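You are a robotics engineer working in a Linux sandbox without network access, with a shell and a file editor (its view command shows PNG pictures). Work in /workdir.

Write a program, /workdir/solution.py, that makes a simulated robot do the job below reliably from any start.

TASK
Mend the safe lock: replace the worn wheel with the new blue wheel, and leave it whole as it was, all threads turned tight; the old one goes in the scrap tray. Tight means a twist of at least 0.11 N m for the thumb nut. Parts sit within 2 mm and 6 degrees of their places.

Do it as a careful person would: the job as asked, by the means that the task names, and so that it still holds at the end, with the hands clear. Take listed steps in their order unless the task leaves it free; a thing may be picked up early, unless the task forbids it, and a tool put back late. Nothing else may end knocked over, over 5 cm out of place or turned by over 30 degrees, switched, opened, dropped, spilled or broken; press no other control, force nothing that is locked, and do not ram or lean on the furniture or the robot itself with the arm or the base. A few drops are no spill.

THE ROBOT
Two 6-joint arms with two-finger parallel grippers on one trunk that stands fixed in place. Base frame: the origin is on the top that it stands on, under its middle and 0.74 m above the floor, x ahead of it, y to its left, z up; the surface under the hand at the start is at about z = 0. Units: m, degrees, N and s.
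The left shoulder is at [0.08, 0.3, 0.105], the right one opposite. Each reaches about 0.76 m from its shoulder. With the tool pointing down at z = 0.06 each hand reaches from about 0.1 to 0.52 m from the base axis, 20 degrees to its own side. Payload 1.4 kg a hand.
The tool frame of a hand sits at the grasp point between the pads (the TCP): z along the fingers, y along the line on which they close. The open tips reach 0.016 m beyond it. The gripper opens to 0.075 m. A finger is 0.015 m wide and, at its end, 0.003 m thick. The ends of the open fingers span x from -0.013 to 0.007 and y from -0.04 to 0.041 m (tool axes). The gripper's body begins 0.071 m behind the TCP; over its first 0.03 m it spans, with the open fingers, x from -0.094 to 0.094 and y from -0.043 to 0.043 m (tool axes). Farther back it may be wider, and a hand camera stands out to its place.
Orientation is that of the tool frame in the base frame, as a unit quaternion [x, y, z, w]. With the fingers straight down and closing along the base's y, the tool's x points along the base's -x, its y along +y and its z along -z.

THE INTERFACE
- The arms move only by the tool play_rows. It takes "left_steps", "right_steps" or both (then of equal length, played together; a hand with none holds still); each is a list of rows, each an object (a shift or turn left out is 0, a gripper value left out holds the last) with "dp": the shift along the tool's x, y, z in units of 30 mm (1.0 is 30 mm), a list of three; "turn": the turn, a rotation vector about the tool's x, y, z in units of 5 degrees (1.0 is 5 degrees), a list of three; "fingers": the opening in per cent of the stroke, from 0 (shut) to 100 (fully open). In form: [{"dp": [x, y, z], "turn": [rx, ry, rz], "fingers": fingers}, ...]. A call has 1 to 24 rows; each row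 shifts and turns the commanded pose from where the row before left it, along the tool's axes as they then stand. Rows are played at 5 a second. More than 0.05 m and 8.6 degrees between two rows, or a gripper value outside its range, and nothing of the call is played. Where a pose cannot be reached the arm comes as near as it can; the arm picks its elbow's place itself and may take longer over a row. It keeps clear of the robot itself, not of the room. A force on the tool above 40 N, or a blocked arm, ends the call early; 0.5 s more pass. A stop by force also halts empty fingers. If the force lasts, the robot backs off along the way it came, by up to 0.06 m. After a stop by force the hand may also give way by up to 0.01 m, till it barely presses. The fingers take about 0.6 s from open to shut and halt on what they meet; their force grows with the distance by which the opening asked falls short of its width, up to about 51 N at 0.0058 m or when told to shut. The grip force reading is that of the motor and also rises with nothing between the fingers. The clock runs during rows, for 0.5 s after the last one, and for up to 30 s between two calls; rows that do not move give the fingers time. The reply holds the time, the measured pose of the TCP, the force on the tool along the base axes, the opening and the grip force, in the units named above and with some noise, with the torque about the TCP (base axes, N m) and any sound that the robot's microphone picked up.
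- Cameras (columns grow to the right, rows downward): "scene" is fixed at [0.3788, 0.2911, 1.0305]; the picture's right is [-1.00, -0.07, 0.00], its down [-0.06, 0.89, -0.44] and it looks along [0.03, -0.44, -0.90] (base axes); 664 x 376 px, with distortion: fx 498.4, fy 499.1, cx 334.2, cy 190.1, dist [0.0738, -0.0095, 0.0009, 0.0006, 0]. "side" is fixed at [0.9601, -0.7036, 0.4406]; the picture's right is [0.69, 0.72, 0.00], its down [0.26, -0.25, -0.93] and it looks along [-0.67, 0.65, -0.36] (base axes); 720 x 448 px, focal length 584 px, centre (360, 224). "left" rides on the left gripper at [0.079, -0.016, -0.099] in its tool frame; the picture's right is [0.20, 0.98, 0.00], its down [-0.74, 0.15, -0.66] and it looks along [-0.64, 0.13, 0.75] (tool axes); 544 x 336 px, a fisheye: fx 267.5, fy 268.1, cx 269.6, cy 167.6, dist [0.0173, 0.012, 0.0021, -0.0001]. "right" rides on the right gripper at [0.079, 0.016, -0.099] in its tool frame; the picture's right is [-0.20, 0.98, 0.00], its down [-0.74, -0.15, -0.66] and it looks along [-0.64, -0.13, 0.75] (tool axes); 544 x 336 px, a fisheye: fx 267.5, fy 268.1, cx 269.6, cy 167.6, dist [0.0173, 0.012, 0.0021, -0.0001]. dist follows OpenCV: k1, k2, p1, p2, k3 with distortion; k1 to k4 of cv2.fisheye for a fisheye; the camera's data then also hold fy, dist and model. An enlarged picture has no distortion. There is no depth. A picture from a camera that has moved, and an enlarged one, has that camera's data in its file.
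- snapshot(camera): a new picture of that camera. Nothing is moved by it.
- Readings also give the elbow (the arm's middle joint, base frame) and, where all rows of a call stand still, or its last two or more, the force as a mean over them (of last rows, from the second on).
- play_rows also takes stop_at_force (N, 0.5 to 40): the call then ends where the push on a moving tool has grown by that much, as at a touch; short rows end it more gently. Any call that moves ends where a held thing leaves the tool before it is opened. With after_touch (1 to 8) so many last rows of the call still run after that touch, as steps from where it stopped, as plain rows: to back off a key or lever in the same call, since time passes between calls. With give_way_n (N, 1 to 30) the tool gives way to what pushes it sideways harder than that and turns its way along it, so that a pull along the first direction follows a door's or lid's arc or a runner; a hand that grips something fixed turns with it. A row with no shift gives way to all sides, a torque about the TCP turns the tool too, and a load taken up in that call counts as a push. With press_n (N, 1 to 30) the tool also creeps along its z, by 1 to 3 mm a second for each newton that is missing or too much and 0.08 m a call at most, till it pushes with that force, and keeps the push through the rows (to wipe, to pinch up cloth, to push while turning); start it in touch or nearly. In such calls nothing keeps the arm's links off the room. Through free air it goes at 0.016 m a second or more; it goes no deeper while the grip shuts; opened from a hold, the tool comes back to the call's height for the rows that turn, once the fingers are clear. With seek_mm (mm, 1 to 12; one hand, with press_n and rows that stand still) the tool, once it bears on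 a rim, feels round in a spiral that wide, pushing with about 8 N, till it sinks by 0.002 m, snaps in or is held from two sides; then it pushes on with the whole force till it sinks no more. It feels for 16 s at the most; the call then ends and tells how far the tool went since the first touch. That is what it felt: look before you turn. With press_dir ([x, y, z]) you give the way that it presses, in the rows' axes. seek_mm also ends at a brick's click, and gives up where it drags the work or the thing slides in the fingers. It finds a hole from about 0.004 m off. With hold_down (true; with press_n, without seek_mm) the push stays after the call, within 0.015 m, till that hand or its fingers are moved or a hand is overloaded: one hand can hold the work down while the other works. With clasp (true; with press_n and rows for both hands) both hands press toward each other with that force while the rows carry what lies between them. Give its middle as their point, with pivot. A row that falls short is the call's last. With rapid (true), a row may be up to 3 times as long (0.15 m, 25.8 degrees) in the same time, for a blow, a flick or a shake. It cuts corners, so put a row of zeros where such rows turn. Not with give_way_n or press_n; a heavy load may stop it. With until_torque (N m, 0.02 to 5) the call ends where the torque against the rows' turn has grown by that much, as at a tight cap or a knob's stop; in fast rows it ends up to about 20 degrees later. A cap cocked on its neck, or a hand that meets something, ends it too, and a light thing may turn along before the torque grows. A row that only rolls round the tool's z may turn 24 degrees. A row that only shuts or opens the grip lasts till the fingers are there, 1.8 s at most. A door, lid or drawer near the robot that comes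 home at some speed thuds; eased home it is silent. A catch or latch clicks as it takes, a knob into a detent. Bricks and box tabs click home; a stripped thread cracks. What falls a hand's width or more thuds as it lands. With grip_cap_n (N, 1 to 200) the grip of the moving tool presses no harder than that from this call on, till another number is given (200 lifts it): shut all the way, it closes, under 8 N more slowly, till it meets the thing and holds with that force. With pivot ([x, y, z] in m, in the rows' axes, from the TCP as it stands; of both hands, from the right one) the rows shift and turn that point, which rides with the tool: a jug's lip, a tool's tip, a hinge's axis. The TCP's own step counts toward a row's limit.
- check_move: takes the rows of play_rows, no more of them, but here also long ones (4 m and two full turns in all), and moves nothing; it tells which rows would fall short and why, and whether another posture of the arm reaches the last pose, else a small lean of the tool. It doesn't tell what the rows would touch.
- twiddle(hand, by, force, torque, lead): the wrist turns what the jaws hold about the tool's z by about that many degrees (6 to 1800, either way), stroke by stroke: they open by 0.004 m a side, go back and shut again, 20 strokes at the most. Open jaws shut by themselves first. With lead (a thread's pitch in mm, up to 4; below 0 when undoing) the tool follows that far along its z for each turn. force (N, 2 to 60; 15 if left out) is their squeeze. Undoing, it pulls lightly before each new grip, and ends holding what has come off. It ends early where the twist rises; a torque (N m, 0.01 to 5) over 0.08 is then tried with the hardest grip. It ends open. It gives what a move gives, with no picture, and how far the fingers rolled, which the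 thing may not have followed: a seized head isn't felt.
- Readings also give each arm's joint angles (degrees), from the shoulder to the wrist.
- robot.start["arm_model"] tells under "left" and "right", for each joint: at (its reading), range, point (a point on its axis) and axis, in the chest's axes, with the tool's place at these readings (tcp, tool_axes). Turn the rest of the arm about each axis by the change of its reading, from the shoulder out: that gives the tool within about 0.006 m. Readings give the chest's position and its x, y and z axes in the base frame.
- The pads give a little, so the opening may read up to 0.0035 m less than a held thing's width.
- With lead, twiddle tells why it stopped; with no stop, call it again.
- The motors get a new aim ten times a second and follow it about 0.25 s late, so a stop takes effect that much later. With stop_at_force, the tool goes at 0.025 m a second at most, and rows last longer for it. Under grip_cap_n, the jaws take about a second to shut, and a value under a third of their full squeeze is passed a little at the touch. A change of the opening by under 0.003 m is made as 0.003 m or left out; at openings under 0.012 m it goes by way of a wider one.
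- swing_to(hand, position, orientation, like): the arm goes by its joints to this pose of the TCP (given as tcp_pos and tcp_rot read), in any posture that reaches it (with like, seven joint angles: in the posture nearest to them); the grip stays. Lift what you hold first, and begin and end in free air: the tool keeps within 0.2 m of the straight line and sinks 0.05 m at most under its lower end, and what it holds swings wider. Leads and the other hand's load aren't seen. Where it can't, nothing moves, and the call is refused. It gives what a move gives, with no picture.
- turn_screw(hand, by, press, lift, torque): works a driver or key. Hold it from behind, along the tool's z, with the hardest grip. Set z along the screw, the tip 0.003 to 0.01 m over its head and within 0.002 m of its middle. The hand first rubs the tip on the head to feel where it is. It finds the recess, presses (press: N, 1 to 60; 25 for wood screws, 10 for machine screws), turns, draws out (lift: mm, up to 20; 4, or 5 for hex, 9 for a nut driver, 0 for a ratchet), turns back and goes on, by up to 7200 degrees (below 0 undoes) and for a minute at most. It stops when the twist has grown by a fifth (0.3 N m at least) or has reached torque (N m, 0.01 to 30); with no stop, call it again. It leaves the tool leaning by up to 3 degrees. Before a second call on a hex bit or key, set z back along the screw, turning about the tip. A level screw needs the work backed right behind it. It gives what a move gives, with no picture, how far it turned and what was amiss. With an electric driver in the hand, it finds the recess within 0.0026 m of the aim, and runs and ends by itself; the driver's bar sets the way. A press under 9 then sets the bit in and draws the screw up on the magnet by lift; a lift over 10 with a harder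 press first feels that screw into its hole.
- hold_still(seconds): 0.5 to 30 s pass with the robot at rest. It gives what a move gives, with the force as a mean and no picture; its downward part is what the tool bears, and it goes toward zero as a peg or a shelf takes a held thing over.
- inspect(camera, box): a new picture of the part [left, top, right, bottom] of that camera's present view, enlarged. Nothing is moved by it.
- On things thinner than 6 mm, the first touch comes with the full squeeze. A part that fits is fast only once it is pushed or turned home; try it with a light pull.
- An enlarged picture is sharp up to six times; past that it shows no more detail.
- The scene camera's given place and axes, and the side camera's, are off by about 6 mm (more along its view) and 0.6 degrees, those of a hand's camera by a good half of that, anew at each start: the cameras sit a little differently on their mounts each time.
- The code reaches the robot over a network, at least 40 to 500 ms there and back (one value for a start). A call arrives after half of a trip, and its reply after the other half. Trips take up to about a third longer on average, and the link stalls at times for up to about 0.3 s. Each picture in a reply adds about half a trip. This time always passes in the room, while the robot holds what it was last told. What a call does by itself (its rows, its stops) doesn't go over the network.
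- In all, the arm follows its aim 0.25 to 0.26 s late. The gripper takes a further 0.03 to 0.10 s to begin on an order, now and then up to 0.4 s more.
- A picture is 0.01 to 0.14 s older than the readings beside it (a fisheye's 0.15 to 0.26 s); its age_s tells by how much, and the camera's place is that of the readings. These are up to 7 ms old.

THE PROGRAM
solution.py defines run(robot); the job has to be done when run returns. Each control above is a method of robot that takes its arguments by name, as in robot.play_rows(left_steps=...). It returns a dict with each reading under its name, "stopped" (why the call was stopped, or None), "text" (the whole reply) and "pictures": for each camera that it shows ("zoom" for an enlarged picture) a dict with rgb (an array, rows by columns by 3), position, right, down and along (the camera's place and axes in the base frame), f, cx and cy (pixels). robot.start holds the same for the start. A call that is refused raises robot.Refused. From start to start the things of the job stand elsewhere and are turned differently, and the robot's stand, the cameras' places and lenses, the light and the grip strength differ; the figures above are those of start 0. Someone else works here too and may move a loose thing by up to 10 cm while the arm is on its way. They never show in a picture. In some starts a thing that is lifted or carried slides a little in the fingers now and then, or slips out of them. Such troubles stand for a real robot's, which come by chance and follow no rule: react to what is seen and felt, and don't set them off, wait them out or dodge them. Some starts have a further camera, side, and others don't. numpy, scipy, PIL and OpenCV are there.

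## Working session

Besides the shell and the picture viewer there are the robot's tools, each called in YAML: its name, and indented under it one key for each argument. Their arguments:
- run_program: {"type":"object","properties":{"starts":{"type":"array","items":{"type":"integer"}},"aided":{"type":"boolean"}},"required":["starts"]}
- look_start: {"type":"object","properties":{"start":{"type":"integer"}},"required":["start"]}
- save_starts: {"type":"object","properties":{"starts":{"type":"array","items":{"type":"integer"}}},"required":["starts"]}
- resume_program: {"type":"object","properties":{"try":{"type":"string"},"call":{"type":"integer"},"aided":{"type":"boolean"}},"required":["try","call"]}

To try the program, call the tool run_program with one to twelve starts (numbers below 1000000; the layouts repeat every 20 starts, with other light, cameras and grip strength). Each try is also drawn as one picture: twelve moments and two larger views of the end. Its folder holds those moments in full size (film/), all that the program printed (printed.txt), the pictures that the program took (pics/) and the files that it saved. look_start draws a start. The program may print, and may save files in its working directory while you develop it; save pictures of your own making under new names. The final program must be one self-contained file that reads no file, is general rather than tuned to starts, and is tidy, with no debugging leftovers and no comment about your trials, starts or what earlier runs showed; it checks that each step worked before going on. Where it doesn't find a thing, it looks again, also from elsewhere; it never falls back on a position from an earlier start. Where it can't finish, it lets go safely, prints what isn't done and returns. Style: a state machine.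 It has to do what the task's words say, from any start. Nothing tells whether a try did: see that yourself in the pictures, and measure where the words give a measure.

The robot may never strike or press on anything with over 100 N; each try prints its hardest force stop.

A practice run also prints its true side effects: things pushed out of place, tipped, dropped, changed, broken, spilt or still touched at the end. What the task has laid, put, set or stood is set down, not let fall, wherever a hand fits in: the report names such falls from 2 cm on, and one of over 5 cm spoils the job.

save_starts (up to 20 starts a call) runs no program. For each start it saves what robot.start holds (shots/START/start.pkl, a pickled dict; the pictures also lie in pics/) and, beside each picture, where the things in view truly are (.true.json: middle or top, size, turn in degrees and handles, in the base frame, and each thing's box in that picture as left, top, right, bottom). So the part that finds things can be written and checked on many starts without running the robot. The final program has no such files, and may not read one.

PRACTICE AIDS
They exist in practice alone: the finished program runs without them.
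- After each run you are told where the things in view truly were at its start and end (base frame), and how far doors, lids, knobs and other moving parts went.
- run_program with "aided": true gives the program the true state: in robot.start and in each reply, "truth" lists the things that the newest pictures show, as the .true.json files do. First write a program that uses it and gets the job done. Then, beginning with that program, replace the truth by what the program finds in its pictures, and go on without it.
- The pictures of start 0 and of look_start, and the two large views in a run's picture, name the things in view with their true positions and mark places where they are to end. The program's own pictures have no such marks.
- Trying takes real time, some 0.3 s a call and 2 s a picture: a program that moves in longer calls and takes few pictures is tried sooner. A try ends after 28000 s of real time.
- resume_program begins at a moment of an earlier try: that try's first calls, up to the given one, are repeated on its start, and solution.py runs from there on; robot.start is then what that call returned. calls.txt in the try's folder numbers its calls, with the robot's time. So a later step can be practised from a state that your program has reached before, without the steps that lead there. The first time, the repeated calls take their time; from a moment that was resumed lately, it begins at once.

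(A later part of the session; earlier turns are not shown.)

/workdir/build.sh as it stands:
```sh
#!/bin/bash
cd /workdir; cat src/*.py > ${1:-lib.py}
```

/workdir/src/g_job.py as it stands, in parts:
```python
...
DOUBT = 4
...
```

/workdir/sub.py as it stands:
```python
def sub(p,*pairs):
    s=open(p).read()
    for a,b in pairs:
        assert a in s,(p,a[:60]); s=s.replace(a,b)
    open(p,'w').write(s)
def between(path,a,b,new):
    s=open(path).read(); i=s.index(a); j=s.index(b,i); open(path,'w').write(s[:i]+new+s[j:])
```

```bash
cd /workdir && grep -n "setbacks\|slipped" src/*.py && cat exp72.py && cat t90.py
```

```text
src/f_hands.py:24:        self.drift, self.setbacks = np.zeros(6), 0
src/f_hands.py:50:        """The most upright grasp that suits all these poses of the part, or None; setbacks make it try other sides."""
src/f_hands.py:51:        favoured = wrapped(self.setbacks // 2 * 66, 180)
src/f_hands.py:167:        self.setbacks = 0
src/f_hands.py:282:        for swing in np.roll((0, 50, -50, 100, -100), -self.setbacks):
src/g_job.py:24:        self.astray = self.slipped = self.leaflet_seen = False
src/g_job.py:146:        bench.doubted = bench.doubted + [last[:3, 3]] if self.hand.setbacks >= DOUBT else []
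src/g_job.py:211:            grasp = next(itertools.islice(suitable, hand.setbacks // 2 * 3, None), None)
src/g_job.py:213:            grasp = hand.choose_grasp(part, pose, self.bench.seat(part)) if hand.setbacks < 6 else None
src/g_job.py:224:        if hand.setbacks % (DOUBT + 1) == DOUBT:
src/g_job.py:249:            if not self.slipped or self.hand.setbacks > 1:
src/g_job.py:263:        if not bench.see(part) and hand.setbacks < DOUBT - 1:
src/g_job.py:269:        self.slipped = False
src/g_job.py:394:            self.hand.setbacks += part is None
src/g_job.py:399:                bench.held, self.astray, self.slipped = None, True, True
"""drops the worn wheel over the tray"""
import dbg,lib,numpy as np,os,zlib,io,contextlib
from lib import *
def go(robot):
    rng=np.random.default_rng(zlib.crc32(os.path.basename(os.getcwd()).encode())); done=[0]; see0=Bench.see
    def see(b,thing,*a):
        ok=see0(b,thing,*a)
        if thing is TRAY and b.held and not done[0]:
            done[0]=1; arm=b.arm; arm.shift(np.r_[rng.uniform(-20,5),rng.uniform(-22,22),0]*MM,stride=10*MM)
            print('DROP',b.held_pose()[:3,3]/MM); arm.open_to(52*MM); arm.shut(); raise Trouble('injected drop')
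        return ok
    Bench.see=see
    with contextlib.redirect_stdout(io.StringIO()): job=dbg.main(robot,most=20,stop=lambda job,name:job.part is NEW_WHEEL)
    print('left',len(job.steps),'slipped',job.slipped)
import dbg,pickle,glob,re
from dbg import *
Arm.fouls_robot=lambda a,g:False
for s in 420,440,446,426:
    T=open(f'runs/072_start{s}/log.txt').read(); i=T.index('DROP'); c=re.findall(r'\[approach worn wheel\] t=\d+ call=(\d+)',T[i:])[0]
    print(s,re.findall(r'TROUBLE: (.*) \(',T[i:]))
    job,name,n=pickle.load(open(f'runs/072_start{s}/st/{c}.pkl','rb')); h,b,a=job.hand,job.bench,job.arm; part=WORN_WHEEL; pose=b.places[part]
    print(' at',pose[:3,3]/MM,'in tray',carry(inverse(b.places[TRAY]),pose[:3,3])/MM,'bearing-yaw',wrapped(a.bearing(pose[:3,3])-yaw_of(pose))/DEG)
    for lean in range(20,62,5):
        tips=UP*(part.hold+6*MM*abs(np.sin(lean*DEG))); res=[]
        for deg in range(-180,180,6):
            tool=pose@tool_at(tips,deg*DEG,lean*DEG); m=min(a.margin(shifted(tool,UP*z)) for z in(0,15*MM))
            if m>2*DEG and abs(a.roll(tool))<110*DEG: res.append((deg,max([g for g in(-9,-2,.5,3) if h.is_clear(part,tool,g*MM)],default=-99)))
        print('  ',lean,res)
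```

```bash
cd /workdir && cat src/g_job.py
```

```text
# ---------------------------------------------------------------- the job

ASIDE, SCRAP, UPRIGHT = "laid aside", "put in the scrap tray", "turned upright"
LOCK, RETIGHTENED = "fitted", "tightened again with both nuts on"
STEPS = ([(part, ASIDE) for part in (*NUTS, HOOD, CAM, RED_WHEEL, SPACER)] + [(WORN_WHEEL, SCRAP)]
         + [(part, LOCK) for part in (NEW_WHEEL, SPACER, RED_WHEEL, CAM, HOOD, *NUTS)]
         + [(nut, RETIGHTENED) for nut in NUTS])
SPARES = (NEW_WHEEL, STAND.height), (TRAY, 0.0)
TROUBLES_PER_STEP = 20
DOUBT = 4
MOST_TURNING = 12 * 360 * DEG


class Job:
    """A state machine: each state is a method that does its work, checks it, and returns the next state."""

    def __init__(self, robot):
        self.arms = [Arm(robot, side) for side in ("left", "right")]
        self.bench = Bench(robot)
        self.arm = self.hand = self.home = None
        self.steps, self.lost_at = list(STEPS), {}
        self.astray = self.slipped = self.leaflet_seen = False
        self.threaded, self.undone, self.thread, self.idle_twists = set(NUTS), dict.fromkeys(NUTS, 0.0), 0.0, [0.0]
        self.further_turns = NUTS * 2
        self.resume = self.find_lock

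    @property
    def part(self):
        return self.steps[0][0]

    @property
    def destination(self):
        return self.steps[0][1]

    # -- getting ready

    def find_lock(self):
        """Look with the scene camera; if that does not do, again with one hand after the other drawn back."""
        lock = self.spot_lock()
        for arm in self.arms:
            if lock is None:
                start = arm.goal
                self.draw_back(arm)
                lock = self.spot_lock()
                arm.move(start, stride=15 * MM)
        if lock is None:
            raise Trouble("the lock is not made out")
        bench = self.bench
        bench.places[BASE] = upright(lock[:3, 3] * (1, 1, 0), yaw_of(lock))
        bench.leaflet = bench.places[BASE] @ frame((0, BASE.width / 2 + 10 * MM, 0))
        for part, destination in STEPS:
            if destination in (ASIDE, SCRAP):
                bench.places[part] = bench.seat(part)
                bench.seated.add(part)
        return self.choose_arm

    def spot_lock(self):
        bench = self.bench
        if not bench.search(CLOSED_LOCK, bench.scene, np.array([0.35, 0.0, 0.0]), 0.55):
            return None
        lock = bench.places.pop(CLOSED_LOCK)
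        oriented = bench.orient_lock(lock, bench.scene)
        return None if oriented is None else upright(lock[:3, 3], yaw_of(oriented))

    @staticmethod
    def draw_back(arm):
        arm.regain_aim()
        arm.shift((-0.13, 0, 0), stride=15 * MM)

    def choose_arm(self):
        """The nearer arm works, unless it stands behind the lock, where the leaflet is in its way."""
        bench, lock = self.bench, self.bench.places[BASE]
        self.arms.sort(key=lambda arm: arm.reach(lock[:3, 3]) + 0.5 * max(0, carry(inverse(lock), arm.pivots[0])[1]))
        self.arm = bench.arm = self.arms[0]
        self.hand, self.home = Hand(self.arm, bench), self.arm.goal
        bench.see_bare()
        self.leaflet_seen = bench.find_leaflet(bench.scene)
        self.draw_back(self.arm)
        for thing, level in SPARES:
            bench.search(thing, bench.scene, lock[:3, 3] + UP * level, 0.45)
        self.home, self.resume = self.arm.goal, self.check_camera
        return self.check_camera

    def check_camera(self):
        """Turn the hand till its fingertips stand out well from what lies behind them."""
        arm, tries = self.arm, []
        for degrees in 0, 50, 90, -50, -90:
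            swing = turn(UP * degrees * DEG * np.sign(self.home[1, 3]))
            arm.move(frame(self.home[:3, 3], swing @ self.home[:3, :3]), opening=FULL_OPENING)
            tries.append(arm.find_mount())
            if tries[-1][1] > 0.9:
                break
        mount, share = max(tries, key=lambda one: one[1])
        if share < GOOD_SHARE:
            raise Trouble("the hand camera does not make out the fingertips")
        arm.mount, self.resume = mount, self.check_arm
        return self.check_arm

    def check_arm(self):
        """Look at the lock from several places to learn how far the readings are off, and feel the joints' friction."""
        arm, lock = self.arm, self.bench.places[BASE]
        along = min(yaw_of(lock), yaw_of(lock) + np.pi, key=lambda yaw: abs(wrapped(yaw - arm.bearing(lock[:3, 3]))))
        for back, swing, height, room in (45, 0, 100, 55), (20, 25, 90, 20), (0, -20, 85, 10), (0, 0, 90, 10):
            tool = tool_at(carry(upright(lock[:3, 3], along), np.array([-back, 0, height]) * MM), along + swing * DEG)
            arm.move(tool)
            arm.ease_to(tool)
            self.bench.see_lock(room * MM)
        arm.find_friction()
        self.resume = self.find_spares
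        return self.find_spares

    def find_spares(self):
        bench, lock = self.bench, self.bench.places[BASE][:3, 3]
        for thing, level in SPARES:
            if thing not in bench.places and not any(
                    bench.search(thing, eye, lock + UP * level, 0.45) for eye in self.outlooks(lock)):
                raise Trouble(f"the {thing.name} is nowhere to be seen", weight=4)
        self.leaflet_seen = self.leaflet_seen or any(map(bench.find_leaflet, self.outlooks(lock)))
        bench.places[STAND] = upright(bench.places[NEW_WHEEL][:3, 3] * (1, 1, 0))
        idle = self.arms[1]
        if length(idle.goal[:2, 3] - bench.places[TRAY][:2, 3]) < 0.25:
            idle.regain_aim()
            idle.shift(UP * 0.12, stride=15 * MM)
        self.resume = self.next_move
        return self.next_move

    def outlooks(self, centre):
        """Offers the cameras in turn, with the hand where it is and then at other places round the centre."""
        self.hand.rise()
        for tool in [None, *self.hand.viewpoints(centre), self.home]:
            if tool is not None:
                self.hand.travel(tool, opening=None if self.bench.held else FULL_OPENING)
            yield from (self.arm, self.bench.scene)

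    def find_again(self, thing):
        """Look for the thing round its last place, then farther off; gives the form in which it lies.

        The first round passes over places where the hand has tried for it in vain.
        """
        bench = self.bench
        last = bench.places.pop(thing)
        lost_at = self.lost_at.setdefault(thing, last[:3, 3] * (1, 1, 0))
        ring = [turn(UP * k * 60 * DEG) @ (1.5 * SEARCH_SPAN, 0, 0) for k in range(6)]
        bench.doubted = bench.doubted + [last[:3, 3]] if self.hand.setbacks >= DOUBT else []
        try:
            for centre in lost_at + [np.zeros(3), np.zeros(3), *ring]:
                for eye in self.outlooks(centre) if bench.room_to_leaflet(centre) > -SEARCH_SPAN / 2 else ():
                    form = bench.look_round(thing, eye, upright(centre, yaw_of(last)))
                    if form:
                        return form
                bench.doubted = []
        finally:
            bench.places.setdefault(thing, last)
        raise Trouble(f"the {thing.name} is nowhere to be seen", weight=6)

    # -- one part after the other

    def next_move(self):
        if not self.steps:
            return self.withdraw
        if self.part in self.threaded - self.bench.seated:
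            return self.find_part
        if self.part in self.threaded:
            return self.loosen if self.destination == ASIDE else self.run_down
        if not self.bench.held:
            return self.find_part if self.astray else self.approach
        if self.destination == SCRAP:
            return self.scrap
        if self.destination == UPRIGHT and self.hand.tipped() is not None:
            return self.tip
        if self.destination in (ASIDE, UPRIGHT):
            return self.lay_aside
        fits = self.hand.suits(self.part, self.bench.in_hand, self.bench.seat(self.part), 0.2 * DEG)
        return self.insert if fits else self.lay_aside

    def step_done(self):
        print(f"{self.part.name}: {self.destination}")
        self.steps.pop(0)
        return self.next_move

    def strokes(self):
        return self.hand.choose_strokes(carry(self.bench.seat(self.part), UP * 6 * MM))

    def loosen(self):
        arm, hand, nut, stroke = self.arm, self.hand, self.part, self.strokes()[::-1]
        while self.undone[nut] < MOST_TURNING:
            hand.reach_for_nut(nut, stroke[0])
            hand.pinch_nut(nut, FULL_GRIP)
            arm.move(*stroke[1::2], stroke[-1], swing=STROKE_SWING, rapid=True)
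            self.undone[nut] += STROKE_STEP * (len(stroke) - 1)
            if hand.comes_free():
                self.threaded.remove(nut)
                self.undone[nut] = self.thread = max(self.thread, self.undone[nut])
                foot = carry(arm.pose(), (0, 0, TIP)) - UP * 1.5 * MM
                hand.now_holding(nut, upright(foot, yaw_of(self.bench.seat(nut))))
                arm.squeeze(CARRYING_GRIP)
                hand.rise()
                self.bench.see_held()
                return self.next_move
            hand.unpinch_nut(nut)
        self.undone[nut] = 0
        raise Trouble(f"the {nut.name} does not come off")

    def grasp(self):
        """A grasp in which the part can go straight on; failing that, any in which it can be taken, however tight."""
        hand, part, pose = self.hand, self.part, self.bench.places[self.part]
        if isinstance(part, Fallen):
            suitable = (grasp for grasp in part.grasps if hand.suits(part, grasp, pose))
            grasp = next(itertools.islice(suitable, hand.setbacks // 2 * 3, None), None)
        else:
            grasp = hand.choose_grasp(part, pose, self.bench.seat(part)) if hand.setbacks < 6 else None
        for gap in GAP, 0.5 * MM, -2 * MM:
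            grasp = hand.choose_grasp(part, pose, gap=gap) if grasp is None else grasp
        if grasp is None:
            self.astray = True
            raise Trouble(f"the fingers cannot get at the {part.name}")
        return grasp

    def approach(self):
        """Make sure from a safe height that the part lies where it was last seen."""
        hand, bench, part = self.hand, self.bench, self.part
        if hand.setbacks % (DOUBT + 1) == DOUBT:
            return self.find_part
        if part not in bench.seated:
            hand.travel(hand.raised(bench.places[part] @ inverse(self.grasp())), opening=part.width + JAW_ROOM)
            if not bench.see(part, 16 * MM):
                return self.find_part
        return self.pick

    def find_part(self):
        """Find a part that has gone astray. Even one that fell into its place is taken again and set down."""
        bench = self.bench
        if self.destination == UPRIGHT:
            fallen, _ = self.steps.pop(0)
            bench.places[self.part] = bench.places.pop(fallen)
        part, self.astray = self.part, True
        bench.seated.discard(part)
        self.threaded.discard(part)
        form = self.find_again(part)
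        self.astray, foot = False, bench.places[form][:3, 3]
        if form is not part:
            del bench.places[part]
            self.steps.insert(0, (form, UPRIGHT))
            if form is FALLEN_HOOD:
                self.hand.look_sidelong(form)
        elif self.destination == SCRAP and TRAY.distance(bench.places[TRAY], foot) == 0:
            if not self.slipped or self.hand.setbacks > 1:
                return self.step_done
        elif length(foot[:2] - bench.seat(part)[:2, 3]) < 4 * MM and foot[2] < part.entry:
            bench.seated.add(part)
            self.threaded |= {part} & set(NUTS)
        raise Trouble(f"the {form.name} lay elsewhere than expected")

    def pick(self):
        """Take the part, after a last look from close by; if other things keep hiding it from there, without one."""
        hand, bench, part = self.hand, self.bench, self.part
        expected, grasp = bench.places[part], self.grasp()
        hand.hover(part, grasp)
        if part in bench.seated:
            bench.see_lock()
        if not bench.see(part) and hand.setbacks < DOUBT - 1:
            return self.find_part
        if length(difference(bench.places[part], expected)[3:]) > 5 * DEG:
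            raise Trouble(f"the {part.name} is turned otherwise than thought")
        self.lost_at.clear()
        hand.take(part, grasp)
        self.slipped = False
        hand.rise()
        bench.see_held()
        return self.next_move

    def tip(self):
        self.hand.tip()
        return self.find_part

    def lay_aside(self):
        hand, bench, part, taken = self.hand, self.bench, self.part, []
        while not hand.set_down(pose := hand.choose_spot(part, taken)):
            taken.append(pose[:3, 3])
            hand.rise()
        if not bench.see(part):
            raise Trouble(f"the {part.name} is not where it was laid")
        if self.destination != ASIDE:
            raise Trouble(f"the {part.name} has to be taken anew")
        return self.step_done

    def scrap(self):
        hand, bench, part = self.hand, self.bench, self.part
        if not hand.lay_in_tray():
            self.find_again(TRAY)
            raise Trouble("the scrap tray is not where it was")
        hand.rise()
        if not bench.see(part, 25 * MM) or TRAY.distance(bench.places[TRAY], bench.places[part][:3, 3]) > 0:
            raise Trouble(f"the {part.name} is not seen in the tray")
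        return self.step_done

    def insert(self):
        hand, bench, part = self.hand, self.bench, self.part
        if not hand.thread_on(part):
            print(f"The {part.name} does not go on in this grasp.")
            return self.lay_aside
        if part in NUTS:
            return self.start_thread
        if hand.lower(bench.held_pose()[2, 3] - part.seat[2, 3], 4 * MM) > 2.5 * MM:
            bench.see_held()
            if hand.lower(bench.held_pose()[2, 3] - part.seat[2, 3], 6 * MM) > 2.5 * MM:
                raise Trouble(f"the {part.name} sticks on its way down")
        hand.let_go()
        bench.seated.add(part)
        return self.check_seat

    def check_seat(self):
        bench, part = self.bench, self.part
        yaw = yaw_of(bench.places[part])
        bench.places[part] = upright(bench.seat(part)[:3, 3], yaw)
        self.arm.ease_to(self.arm.goal)
        bench.see_lock()
        if not bench.see(part, 4 * MM):
            raise Trouble(f"the {part.name} is not seen in its place")
        off = difference(bench.places[part], bench.seat(part))
        if length(off[:3]) > 1.8 * MM or (part is not SPACER and abs(off[5]) > 3.5 * DEG):
            raise Trouble(f"the {part.name} sits {length(off[:3]) / MM:.1f} mm and {off[5] / DEG:.1f} degrees off")
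        return self.step_done

    def start_thread(self):
        """Press the nut lightly on the thread and give it its first turn before letting go."""
        arm, hand, bench, nut = self.arm, self.hand, self.bench, self.part
        hand.lower(bench.held_pose()[2, 3] - nut.seat[2, 3] - 5 * MM, 3 * MM)
        axis = frame(bench.seat(nut)[:3, 3])
        twists = [axis @ upright((0, 0, 0), -k * STROKE_STEP) @ inverse(axis) @ arm.goal for k in range(1, 21)]
        arm.move(*itertools.takewhile(lambda tool: arm.margin(tool) > 1.5 * DEG, twists), swing=8 * DEG)
        hand.let_go()
        bench.seated.add(nut)
        self.threaded.add(nut)
        return self.run_down

    def run_down(self):
        """Turn the nut as far as it was undone, in a grip so light that it slips once the nut is down."""
        arm, hand, nut, stroke = self.arm, self.hand, self.part, self.strokes()
        while self.undone[nut] > STROKE_STEP:
            hand.reach_for_nut(nut, stroke[0])
            hand.pinch_nut(nut, LIGHT_GRIP)
            self.undone[nut] -= STROKE_STEP * (len(stroke) - 1)
            arm.move(*(shifted(tool, -UP * MM) for tool in (*stroke[1::2], stroke[-1])), swing=STROKE_SWING, rapid=True)
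            self.idle_twists.append(arm.twist())
            hand.unpinch_nut(nut)
        self.bench.places[nut] = self.bench.seat(nut)
        return self.tighten

    def tighten(self):
        """Turn on in a firm grip till it slips round the nut, with even its mean twist above what counts as tight.

        Drawing the hood down with one nut can slacken the other, so they take turns till the last had no slack.
        """
        arm, hand, nut, stroke = self.arm, self.hand, self.part, self.strokes()
        sweep, idle = stroke[max(0, len(stroke) // 2 - 5):][:11], np.median(self.idle_twists[-12:])
        for attempt, force in enumerate([FIRM_GRIP] * 4 + [1.3 * FIRM_GRIP] * 8):
            hand.reach_for_nut(nut, sweep[0])
            hand.pinch_nut(nut, force)
            twists = []
            for tool in sweep[1:]:
                arm.move(tool, swing=3 * DEG)
                twists.append(arm.twist() - idle)
            hand.unpinch_nut(nut)
            if np.mean(twists) > TIGHT and np.mean(twists[:len(twists) // 2]) > 0.75 * TIGHT:
                if attempt and len(self.steps) == 1 and self.further_turns:
                    self.steps.append((self.further_turns.pop(0), RETIGHTENED))
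                print(f"{nut.name}: turned with {np.mean(twists):.2f} N m in the mean, {max(twists):.2f} at the most")
                return self.check_nut
        self.steps.insert(0, (nut, ASIDE))
        raise Trouble(f"the {nut.name} does not get tight")

    def check_nut(self):
        bench, nut = self.bench, self.part
        self.arm.shift(UP * 16 * MM)
        bench.see_lock()
        if not bench.see(nut, 4 * MM) or bench.places[nut][2, 3] > nut.seat[2, 3] + 1.8 * MM:
            raise Trouble(f"the {nut.name} is not seen down on the hood")
        return self.step_done

    # -- endings and mishaps

    def withdraw(self):
        self.hand.travel(self.home, opening=FULL_OPENING)
        print("The lock is mended.")

    def recover(self):
        """Get the hand into free air, and take note if a part has left it."""
        arm, bench = self.arm, self.bench
        if arm:
            part = bench.held
            self.hand.setbacks += part is None
            if part:
                arm.shut()
            if part and not self.hand.holds(part):
                bench.places[part] = upright(bench.held_pose()[:3, 3] * (1, 1, 0), yaw_of(bench.held_pose()))
                bench.held, self.astray, self.slipped = None, True, True
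            if self.steps and not bench.held:
                arm.open_to(self.part.width + JAW_ROOM)
            self.hand.get_clear()
        return self.resume

    def give_up(self):
        """Lay down what is held, and take the hand out of the way."""
        if self.arm:
            self.recover()
            if self.bench.held:
                self.hand.set_down(self.hand.choose_spot(self.bench.held))
            self.hand.travel(self.home)


def run(robot):
    job, troubles, endings = Job(robot), Counter(), 0
    state = job.find_lock
    while state and endings < 4:
        try:
            state = state()
        except (Trouble, ValueError, robot.Refused) as trouble:
            print(f"Trouble: {trouble}.")
            troubles[tuple(job.steps[:1])] += getattr(trouble, "weight", 1)
            endings += max(troubles.values()) > TROUBLES_PER_STEP
            state = job.give_up if endings else job.recover
    for part, destination in job.steps:
        print(f"Not done: the {part.name} is not {destination}.")
```

```bash
cd /workdir && cat src/f_hands.py
```

```text
# ---------------------------------------------------------------- handling

CLEAR_HEIGHT = 80 * MM
JAW_ROOM = 14 * MM
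GAP = 3 * MM
FULL_GRIP = 200
FIRM_GRIP = 35
CARRYING_GRIP = 14
LIGHT_GRIP = 10
STROKE_STEP = 7.5 * DEG
STROKE_SWING = 16 * DEG
TIGHT = 0.11
HAND_OUTLINE = np.vstack([wedge.corners for _, wedge in hand_bodies(NEW_WHEEL.width, JAW_ROOM).pieces])
MOST_DRIFT = np.repeat([3.5 * MM, 2 * DEG], 3)


class Hand:
    """The working arm's ways of handling the parts. A grasp is the part's pose in the tool's frame."""

    def __init__(self, arm, bench):
        self.arm, self.bench = arm, bench
        self.drift, self.setbacks = np.zeros(6), 0

    # -- choosing

    def is_clear(self, part, tool, gap=GAP):
        """Whether the fingers can open and shut round the part there, with that gap between the hand and all else."""
        bench = self.bench
        rims = np.vstack([carry(pose, thing.shape.rims()) for thing, pose in bench.places.items() if thing is not part])
        rims = rims[rims[:, 2] > carry(tool, (0, 0, TIP))[2] - part.hold + 2 * MM]
        return self.room_to_leaflet(tool) > 6 * MM + 2 * gap and (
            not len(rims) or hand_bodies(part.width, JAW_ROOM).gap(carry(inverse(tool), rims)) > gap)

    def room_to_leaflet(self, tool):
        return self.bench.room_to_leaflet(carry(tool, HAND_OUTLINE))

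    def suits(self, part, grasp, pose, margin=1 * DEG, gap=GAP):
        """Whether the part can be taken from that pose, or brought to it, in this grasp."""
        arm, tool = self.arm, pose @ inverse(grasp)
        in_lock = BASE.distance(self.bench.places[BASE], pose[:3, 3]) == 0
        lift = in_lock * (max(part.entry, POST_TOP) - part.seat[2, 3])
        return (abs(arm.roll(tool)) < 112 * DEG - margin and (abs(tool[2, 1]) < LEVEL or part in HOODS)
                and self.is_clear(part, tool, gap)
                and all(arm.margin(shifted(tool, UP * height)) > margin for height in (0, lift + 15 * MM))
                and not arm.fouls_robot(tool))

    def choose_grasp(self, part, *poses, gap=GAP):
        """The most upright grasp that suits all these poses of the part, or None; setbacks make it try other sides."""
        favoured = wrapped(self.setbacks // 2 * 66, 180)
        turns = [0] if part.period else sorted(range(-90, 90, 6), key=lambda degrees: abs(degrees - favoured))
        for lean, margin in [(0, 4), (6, 4), (0, 1)] + [(lean, 2) for lean in (-6, 12, -12, 20, -20, 30, -30, 40)]:
            tips = UP * (part.hold + 6 * MM * abs(np.sin(lean * DEG)))
            for degrees, back in itertools.product(turns, (0, 180)):
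                grasp = inverse(tool_at(tips, (degrees + back) * DEG, lean * DEG))
                if all(self.suits(part, grasp, pose, margin * DEG, gap) for pose in poses):
                    return grasp
        return None

    def choose_spot(self, part, avoid=()):
        """A pose on the bare bench to which the held part can go, and from which it can be taken further."""
        bench = self.bench
        onward = part.grasps if isinstance(part, Fallen) else [self.choose_grasp(part, bench.seat(part))]
        for point in bench.free_spots(part, avoid):
            for swing in 0, 30, -30, 60, -60, 90, -90, 135, -135, 180:
                pose = upright(point, yaw_of(bench.places[BASE]) + swing * DEG)
                if self.suits(part, bench.in_hand, pose, 4 * DEG) and any(
                        grasp is None or self.suits(part, grasp, pose, 4 * DEG) for grasp in onward):
                    return pose
        raise Trouble(f"there is no room on the bench for the {part.name}")

    def choose_strokes(self, tips):
        """The tool's poses over the widest clockwise stroke that the arm can make round a nut."""
        arm, best = self.arm, []
        for lean in 0, 8, -8, 16:
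            poses = [tool_at(tips, arm.bearing(tips) - k * STROKE_STEP, lean * DEG) for k in range(-15, 16)]
            for fine, run in itertools.groupby(poses, lambda pose: arm.margin(shifted(pose, UP * 10 * MM)) > 1.5 * DEG):
                best = max(best, list(run) if fine else [], key=len)
            if len(best) > 18:
                break
        if len(best) < 6:
            raise Trouble("a thumb nut is out of the arm's reach")
        spare = max(0, len(best) - 24) // 2
        return best[spare:spare + 24]

    # -- moving

    def lowest(self, tool):
        bench = self.bench
        tips = carry(tool, (0, 0, TIP))[2]
        return min(tips, carry(tool @ bench.in_hand, bench.held.shape.rims())[:, 2].min()) if bench.held else tips

    def raised(self, tool):
        return shifted(tool, UP * max(0, CLEAR_HEIGHT - self.lowest(tool)))

    def rise(self):
        self.arm.move(self.raised(self.arm.goal), stride=8 * MM)

    def get_clear(self):
        """Rise; where the robot's body stops a leaning hand, bring it upright on the way."""
        arm = self.arm
        try:
            self.rise()
        except Trouble:
            arm.move(self.raised(tool_at(carry(arm.goal, (0, 0, TIP)), heading(arm.goal))), stride=8 * MM)
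        arm.regain_aim()

    def travel(self, goal, **options):
        """Go to the goal, if need be over the top of everything on the bench, and well in front of the leaflet."""
        arm, way = self.arm, difference(goal, self.arm.goal)
        if length(way[:2]) > 12 * MM or length(way[3:]) > 8 * DEG:
            self.rise()
            arm.regain_aim()
            self.check_hold()
            route = arm.route(arm.goal, self.raised(goal), 25 * MM, 6.5 * DEG)
            least = min(50 * MM, self.room_to_leaflet(arm.goal), self.room_to_leaflet(route[-1]))
            for k in range(len(route) - 1):
                while self.room_to_leaflet(route[k]) < least:
                    route[k] = shifted(route[k], -self.bench.leaflet[:3, 1] * 4 * MM)
            arm.move(*route, stride=45 * MM, swing=8 * DEG, **options)
        arm.move(goal, stride=10 * MM, **options)
        self.check_hold()

    def holds(self, part):
        return abs(self.arm.opening() - part.width + 1.5 * MM) < 3 * MM

    def check_hold(self):
        part = self.bench.held
        if part and self.arm.opening() < part.width / 2:
            raise Trouble(f"the {part.name} has left the fingers")

    def above(self, part, grasp, height):
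        """The tool's pose, on its way to the grasp, with the fingertips this high over the part's top."""
        return self.bench.places[part] @ frame(UP * (part.height - part.hold + height)) @ inverse(grasp)

    def hover(self, part, grasp):
        tool = self.above(part, grasp, 8 * MM)
        self.travel(shifted(tool, UP * 8 * MM), opening=part.width + JAW_ROOM)
        if not self.arm.settle(tool, 2 * MM, 2 * MM) and self.arm.pose()[2, 3] > tool[2, 3] + 4 * MM:
            raise Trouble(f"something is in the way over the {part.name}")

    def sink_to(self, level):
        """Push on a little where the tool has stayed over that level; tells how low it got."""
        for _ in range(3):
            if self.arm.pose()[2, 3] > level:
                self.arm.shift(-UP * 2 * MM)
        return self.arm.pose()[2, 3]

    def take(self, part, grasp):
        arm, bench = self.arm, self.bench
        tool = bench.places[part] @ inverse(grasp)
        arm.settle(self.above(part, grasp, 3 * MM))
        arm.move(shifted(tool, -UP * 3 * MM * (part is SPACER)), stride=3 * MM)
        reached = self.sink_to(tool[2, 3] + 1.5 * MM)
        arm.relax()
        self.sink_to(max(reached + 0.7 * MM, tool[2, 3] + 1.5 * MM))
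        arm.squeeze(FULL_GRIP if part is HOOD or isinstance(part, Fallen) else CARRYING_GRIP)
        if not self.holds(part):
            raise Trouble(f"the fingers missed the {part.name}")
        self.now_holding(part, bench.places[part])

    def now_holding(self, part, pose):
        bench = self.bench
        bench.held, bench.in_hand = part, inverse(self.arm.pose()) @ pose
        bench.in_hand[1, 3] = 0
        self.setbacks = 0
        bench.seated.discard(part)
        del bench.places[part]

    def lower(self, distance, push):
        """Bring the held part down by that distance and push a little beyond; tells how far it is short."""
        arm = self.arm
        self.check_hold()
        level = arm.pose()[2, 3] - distance
        arm.shift(UP * (level - push - arm.goal[2, 3]), stride=3 * MM)
        return arm.pose()[2, 3] - level

    def let_go(self, away=UP):
        arm, bench, part = self.arm, self.bench, self.bench.held
        arm.relax()
        pose = bench.held_pose()
        arm.open_to(part.width + JAW_ROOM)
        bench.places[part], bench.held = upright(pose[:3, 3], yaw_of(pose)), None
        arm.shift(away * (part.height - part.hold + 12 * MM))

    def set_down(self, pose):
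        """Lay the held part on the bench; tells whether it got there."""
        arm, bench = self.arm, self.bench
        self.travel(shifted(pose, UP * 14 * MM) @ inverse(bench.in_hand))
        unseen_slide = 0 if bench.see_held() else bench.held.height - bench.held.hold
        arm.settle(shifted(pose, UP * 10 * MM) @ inverse(bench.in_hand), 3 * MM, 3 * MM)
        if self.lower(bench.held_pose()[2, 3], 6 * MM) > 7 * MM + unseen_slide:
            return False
        self.let_go()
        return True

    def thread_on(self, part):
        """Bring the held part's hole onto its post or stud; tells whether it went on.

        Where it lands on top instead, the camera tells how far the hand drifts on its way down,
        and later attempts spread out in a spiral.
        """
        arm, bench = self.arm, self.bench
        seat, sideways = bench.seat(part), np.array([1, 1, 0, 0, 0, 1])

        def over(height, aside=0):
            pose = shifted(seat, UP * (part.entry + height - seat[2, 3]) + aside)
            return nudged(pose, -self.drift) @ inverse(bench.in_hand)

        first = max(10 * MM, (BASE.height + 8 * MM - part.entry) * (part is HOOD))
        self.travel(over(first))
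        arm.squeeze(FULL_GRIP)
        arm.settle(over(first), 2 * MM, 3 * MM)
        bench.see_lock()
        bench.see_held()
        arm.settle(over(first), 1.2 * MM, 3 * MM)
        for attempt in range(14):
            aside = turn(UP * attempt * 137.5 * DEG) @ (0.6 * MM * max(0, attempt - 1) ** 0.5, 0, 0)
            arm.move(over(9 * MM), stride=4 * MM)
            arm.settle(over(6 * MM, aside), across=0.5 * MM)
            start = difference(arm.pose(), over(6 * MM))
            if self.lower(bench.held_pose()[2, 3] - part.entry, 7 * MM) < -3 * MM:
                return True
            miss = difference(bench.sight_tool()[1] @ bench.in_hand, seat) - start
            self.drift = np.clip(self.drift + 0.65 * miss * sideways, -MOST_DRIFT, MOST_DRIFT)
            arm.move(over(6 * MM), stride=4 * MM)
            bench.see_held()
        self.drift = np.zeros(6)
        return False

    def lay_in_tray(self):
        """Set the held wheel on the tray's floor, leaning the hand outward as far as its reach asks for."""
        arm, bench, part = self.arm, self.bench, self.bench.held
        spot = carry(bench.places[TRAY], UP * TRAY_FLOOR)
        spot -= turn(UP * arm.bearing(spot)) @ (20 * MM, 0, 0)
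        tool = self.leaning_over(spot + UP * 20 * MM)
        tool = shifted(tool, UP * (spot[2] - self.lowest(tool)))
        self.travel(self.raised(tool))
        was = bench.places[TRAY]
        if not bench.see(TRAY, 30 * MM):
            return False
        tool = shifted(tool, bench.places[TRAY][:3, 3] - was[:3, 3])
        arm.move(self.raised(tool), shifted(tool, UP * 15 * MM), stride=8 * MM)
        arm.squeeze(FULL_GRIP)
        landed = any(self.lower(8 * MM, 3 * MM) > 4 * MM for _ in range(6))
        floor = self.lowest(arm.pose())
        if not landed or floor > bench.places[TRAY][2, 3] + TRAY.height - 8 * MM:
            raise Trouble("the floor of the scrap tray is not felt where it should be")
        self.let_go()
        bench.places[part][2, 3] = floor
        return True

    def tipped(self):
        """A pose of the tool, leaning far out along x, that turns the held, fallen part toward upright; or None."""
        part, grasp = self.bench.held, self.bench.in_hand
        tools = (tool_at(np.zeros(3), 0, part.tipping) @ upright((0, 0, 0), roll * DEG) for roll in (0, 90, -90))
        return next((tool for tool in tools if (tool @ grasp)[2, :3] @ part.axis > part.axis[2] + 0.65), None)

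    def tip(self):
        """Set the held, fallen part down with the hand leaning far out, so that it settles a quarter turn further."""
        arm, bench, part, tipped = self.arm, self.bench, self.bench.held, self.tipped()
        tipped = shifted(tipped, -carry(tipped @ bench.in_hand, UP * part.height / 2))
        spots = [*bench.free_spots(HOOD), *bench.free_spots(part)]
        for point, swing in itertools.product(spots, (0, 25, -25, 50, -50)):
            tool = upright(point, arm.bearing(point) + swing * DEG) @ tipped
            tool = shifted(tool, -UP * self.lowest(tool))
            poses = tool, tool @ frame((0, 0, -45 * MM)), tool_at(point + UP * 50 * MM, heading(tool))
            in_reach = min(map(arm.margin, poses)) > 3 * DEG
            if in_reach and self.is_clear(part, tool) and not any(map(arm.fouls_robot, poses)):
                self.travel(shifted(tool, UP * 12 * MM))
                arm.settle(shifted(tool, UP * 8 * MM), 3 * MM, 3 * MM)
                self.lower(self.lowest(arm.pose()), 5 * MM)
                self.let_go(away=-tool[:3, 2])
                self.travel(self.raised(poses[-1]))
                return
        raise Trouble(f"there is no room on the bench to tip the {part.name}")

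    def viewpoints(self, point):
        """Poses high over the bench, clear of the leaflet, from which the hand camera sees the point."""
        arm = self.arm
        for swing in np.roll((0, 50, -50, 100, -100), -self.setbacks):
            yaw = arm.bearing(point) + swing * DEG
            away = (point - turn(UP * yaw) @ (50 * MM, 0, 0) - arm.pivots[0]) * (1, 1, 0)
            tips = arm.pivots[0] * (1, 1, 0) + unit(away) * np.clip(length(away), 0.21, 0.37) + UP * 0.1
            tool = tool_at(tips, yaw)
            in_front = carry(inverse(self.bench.places[BASE]), tips)[1] < 70 * MM and abs(arm.bearing(tips)) < 100 * DEG
            if in_front and self.room_to_leaflet(tool) > 25 * MM and length(tips[:2]) > 0.15 and arm.margin(tool) > DEG:
                yield tool

    def look_sidelong(self, part):
        """See the part from one of its long sides, which tells which way round it lies."""
        pose = self.bench.places[part]
        for tool in self.viewpoints(pose[:3, 3]):
            if abs(unit(carry(inverse(pose) @ tool, self.arm.mount[:3, 3]))[1]) > 0.3:
                self.travel(tool, opening=FULL_OPENING)
                if self.bench.see(part):
                    return

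    def leaning_over(self, point):
        """The most upright pose of the tool with the fingertips at the point."""
        for lean in range(0, 52, 2):
            tool = tool_at(point, self.arm.bearing(point), lean * DEG)
            if self.arm.margin(tool) > 3 * DEG:
                return tool
        raise Trouble("that place is out of the arm's reach")

    # -- thumb nuts

    def reach_for_nut(self, nut, tool):
        """Bring the open fingers round the nut, at this pose of a stroke."""
        arm, opening = self.arm, nut.width + JAW_ROOM
        if length(arm.goal[:3, 3] - tool[:3, 3]) > 12 * MM:
            above = shifted(tool, UP * 18 * MM)
            self.travel(above, opening=opening)
            arm.settle(above, 2 * MM, 2 * MM)
            self.bench.see_lock()
            arm.settle(above, 1.5 * MM, 2 * MM)
        arm.move(tool, stride=4 * MM, swing=STROKE_SWING, rapid=True)
        arm.settle(tool, 1.2 * MM, 1.5 * MM, tries=3)

    def pinch_nut(self, nut, force):
        self.arm.squeeze(force)
        if not self.holds(nut):
            self.bench.seated.discard(nut)
            self.unpinch_nut(nut)
            raise Trouble(f"the fingers missed the {nut.name}")

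    def unpinch_nut(self, nut):
        self.arm.relax()
        self.arm.open_to(nut.width + JAW_ROOM)

    def comes_free(self):
        """Pull lightly at the pinched nut; tells whether it came along."""
        arm, start = self.arm, self.arm.goal
        level = arm.pose()[2, 3]
        arm.shift(UP * 8 * MM)
        if arm.pose()[2, 3] > level + 4 * MM:
            return True
        arm.move(start, stride=8 * MM)
        return False
```

```bash
cd /workdir && cat > e29.py <<'EOF'
from sub import sub
sub('src/f_hands.py',
("""        for lean, margin in [(0, 4), (6, 4), (0, 1)] + [(lean, 2) for lean in (-6, 12, -12, 20, -20, 30, -30, 40)]:
""","""        for lean, margin in [(0, 4), (6, 4), (0, 1)] + [(lean, 2) for lean in (-6, 12, -12, 20, -20, 30, -30, 40, 47)]:
"""))
sub('src/g_job.py',("self.hand.setbacks > 1:","self.hand.setbacks >= DOUBT:"))
EOF
cp -r src old/src_e28 && python3 e29.py && ./build.sh && awk 'length>120' src/*.py; cat solution.py
```

```text
import sys; sys.path.insert(0,'/workdir')
import exp72
def run(robot): exp72.go(robot)
```

run_program:
  starts: [440,420,446,460]
  aided: true

```text
start 440: the program ran to its end; ended at 710 s after 473 calls; force stops 0; side effects: none; picture: runs/073_start440/film.png
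truly, at the start (base frame, m): blue wheel middle [0.15, -0.1, 0.016], turned 0.0 degrees; lock hood middle [0.37, -0.05, 0.03], turned 0.0 degrees; thumb nut middle [0.328, -0.05, 0.058], turned 0.0 degrees; thumb nut middle [0.412, -0.05, 0.058], turned 0.0 degrees; scrap top [0.67, -0.08, 0.004], turned 0.0 degrees; leaflet middle [0.374, 0.134, 0.133], turned -8.0 degrees; scrap tray middle [0.67, -0.08, 0.015], turned 0.0 degrees
truly, at the end (base frame, m): green wheel middle [0.37, -0.05, 0.014], turned 0.0 degrees; wheel spacer middle [0.37, -0.051, 0.019], turned 0.0 degrees; blue wheel middle [0.15, -0.1, 0.016], turned 0.0 degrees; red wheel middle [0.231, -0.057, 0.004], turned 0.0 degrees; drive cam middle [0.341, -0.175, 0.004], turned 60.0 degrees; lock hood middle [0.457, -0.181, 0.022], turned 0.0 degrees; thumb nut middle [0.31, -0.134, 0.007], turned 79.0 degrees; thumb nut middle [0.371, -0.136, 0.007], turned -57.0 degrees; worn wheel middle [0.652, -0.092, 0.008], turned 14.0 degrees; scrap top [0.67, -0.082, 0.004], turned 1.0 degrees; scrap tray middle [0.67, -0.082, 0.015], turned 1.0 degrees; leaflet middle [0.374, 0.134, 0.133], turned -8.0 degrees
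left 9 slipped False

start 420: the program ran to its end; ended at 722 s after 494 calls; force stops 0; side effects: none; picture: runs/073_start420/film.png
truly, at the start (base frame, m): blue wheel middle [0.15, -0.1, 0.016], turned 0.0 degrees; lock hood middle [0.37, -0.05, 0.03], turned 0.0 degrees; thumb nut middle [0.328, -0.05, 0.058], turned 0.0 degrees; thumb nut middle [0.412, -0.05, 0.058], turned 0.0 degrees; scrap top [0.67, -0.08, 0.004], turned 0.0 degrees; leaflet middle [0.374, 0.134, 0.133], turned -8.0 degrees; scrap tray middle [0.67, -0.08, 0.015], turned 0.0 degrees
truly, at the end (base frame, m): green wheel middle [0.37, -0.05, 0.014], turned 0.0 degrees; wheel spacer middle [0.37, -0.051, 0.019], turned 0.0 degrees; blue wheel middle [0.15, -0.1, 0.016], turned 0.0 degrees; wheel spacer middle [0.245, -0.117, 0.002], turned 30.0 degrees; red wheel middle [0.256, -0.255, 0.004], turned -30.0 degrees; drive cam middle [0.235, -0.067, 0.004], turned -30.0 degrees; lock hood middle [0.266, -0.181, 0.022], turned 0.0 degrees; thumb nut middle [0.39, -0.163, 0.007], turned 51.0 degrees; thumb nut middle [0.351, -0.136, 0.007], turned -53.0 degrees; worn wheel middle [0.652, -0.091, 0.008], turned 34.0 degrees; scrap top [0.67, -0.081, 0.004], turned 0.0 degrees; scrap tray middle [0.67, -0.081, 0.015], turned 0.0 degrees; leaflet middle [0.374, 0.134, 0.133], turned -8.0 degrees
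left 9 slipped False

start 446: the program ran to its end; ended at 775 s after 470 calls; force stops 0; side effects: none; picture: runs/073_start446/film.png
truly, at the start (base frame, m): blue wheel middle [0.1, -0.05, 0.016], turned 0.0 degrees; lock hood middle [0.32, 0.0, 0.03], turned 0.0 degrees; thumb nut middle [0.278, 0.0, 0.058], turned 0.0 degrees; thumb nut middle [0.362, 0.0, 0.058], turned 0.0 degrees; scrap top [0.62, -0.03, 0.004], turned 0.0 degrees; leaflet middle [0.434, 0.201, 0.133], turned 14.0 degrees; scrap tray middle [0.62, -0.03, 0.015], turned 0.0 degrees
truly, at the end (base frame, m): green wheel middle [0.32, 0.0, 0.014], turned 0.0 degrees; wheel spacer middle [0.32, 0.0, 0.019], turned 0.0 degrees; blue wheel middle [0.1, -0.05, 0.016], turned 0.0 degrees; wheel spacer middle [0.325, -0.084, 0.002], turned 1.0 degrees; red wheel middle [0.246, -0.144, 0.004], turned 30.0 degrees; drive cam middle [0.185, -0.001, 0.004], turned 0.0 degrees; lock hood middle [0.461, -0.195, 0.022], turned 0.0 degrees; thumb nut middle [0.284, -0.101, 0.007], turned 79.0 degrees; thumb nut middle [0.234, -0.086, 0.007], turned 81.0 degrees; worn wheel middle [0.604, -0.041, 0.008], turned 62.0 degrees; scrap top [0.62, -0.03, 0.004], turned 0.0 degrees; scrap tray middle [0.62, -0.03, 0.015], turned 0.0 degrees; leaflet middle [0.434, 0.201, 0.133], turned 14.0 degrees
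left 9 slipped False

start 460: the program ran to its end; ended at 757 s after 490 calls; force stops 0; side effects: none; picture: runs/073_start460/film.png
truly, at the start (base frame, m): blue wheel middle [0.15, -0.1, 0.016], turned 0.0 degrees; lock hood middle [0.37, -0.05, 0.03], turned 0.0 degrees; thumb nut middle [0.328, -0.05, 0.058], turned 0.0 degrees; thumb nut middle [0.412, -0.05, 0.058], turned 0.0 degrees; scrap top [0.67, -0.08, 0.004], turned 0.0 degrees; leaflet middle [0.374, 0.134, 0.133], turned -8.0 degrees; scrap tray middle [0.67, -0.08, 0.015], turned 0.0 degrees
truly, at the end (base frame, m): green wheel middle [0.37, -0.05, 0.014], turned 0.0 degrees; wheel spacer middle [0.37, -0.05, 0.019], turned 0.0 degrees; blue wheel middle [0.15, -0.1, 0.016], turned 0.0 degrees; wheel spacer middle [0.477, -0.153, 0.002], turned 0.0 degrees; red wheel middle [0.251, -0.141, 0.004], turned 0.0 degrees; drive cam middle [0.236, -0.082, 0.004], turned 29.0 degrees; lock hood middle [0.417, -0.253, 0.022], turned 0.0 degrees; thumb nut middle [0.31, -0.136, 0.007], turned 82.0 degrees; thumb nut middle [0.431, -0.159, 0.007], turned 54.0 degrees; worn wheel middle [0.662, -0.088, 0.008], turned 30.0 degrees; scrap top [0.67, -0.082, 0.004], turned 1.0 degrees; scrap tray middle [0.67, -0.082, 0.015], turned 1.0 degrees; leaflet middle [0.374, 0.134, 0.133], turned -8.0 degrees
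left 9 slipped False
```

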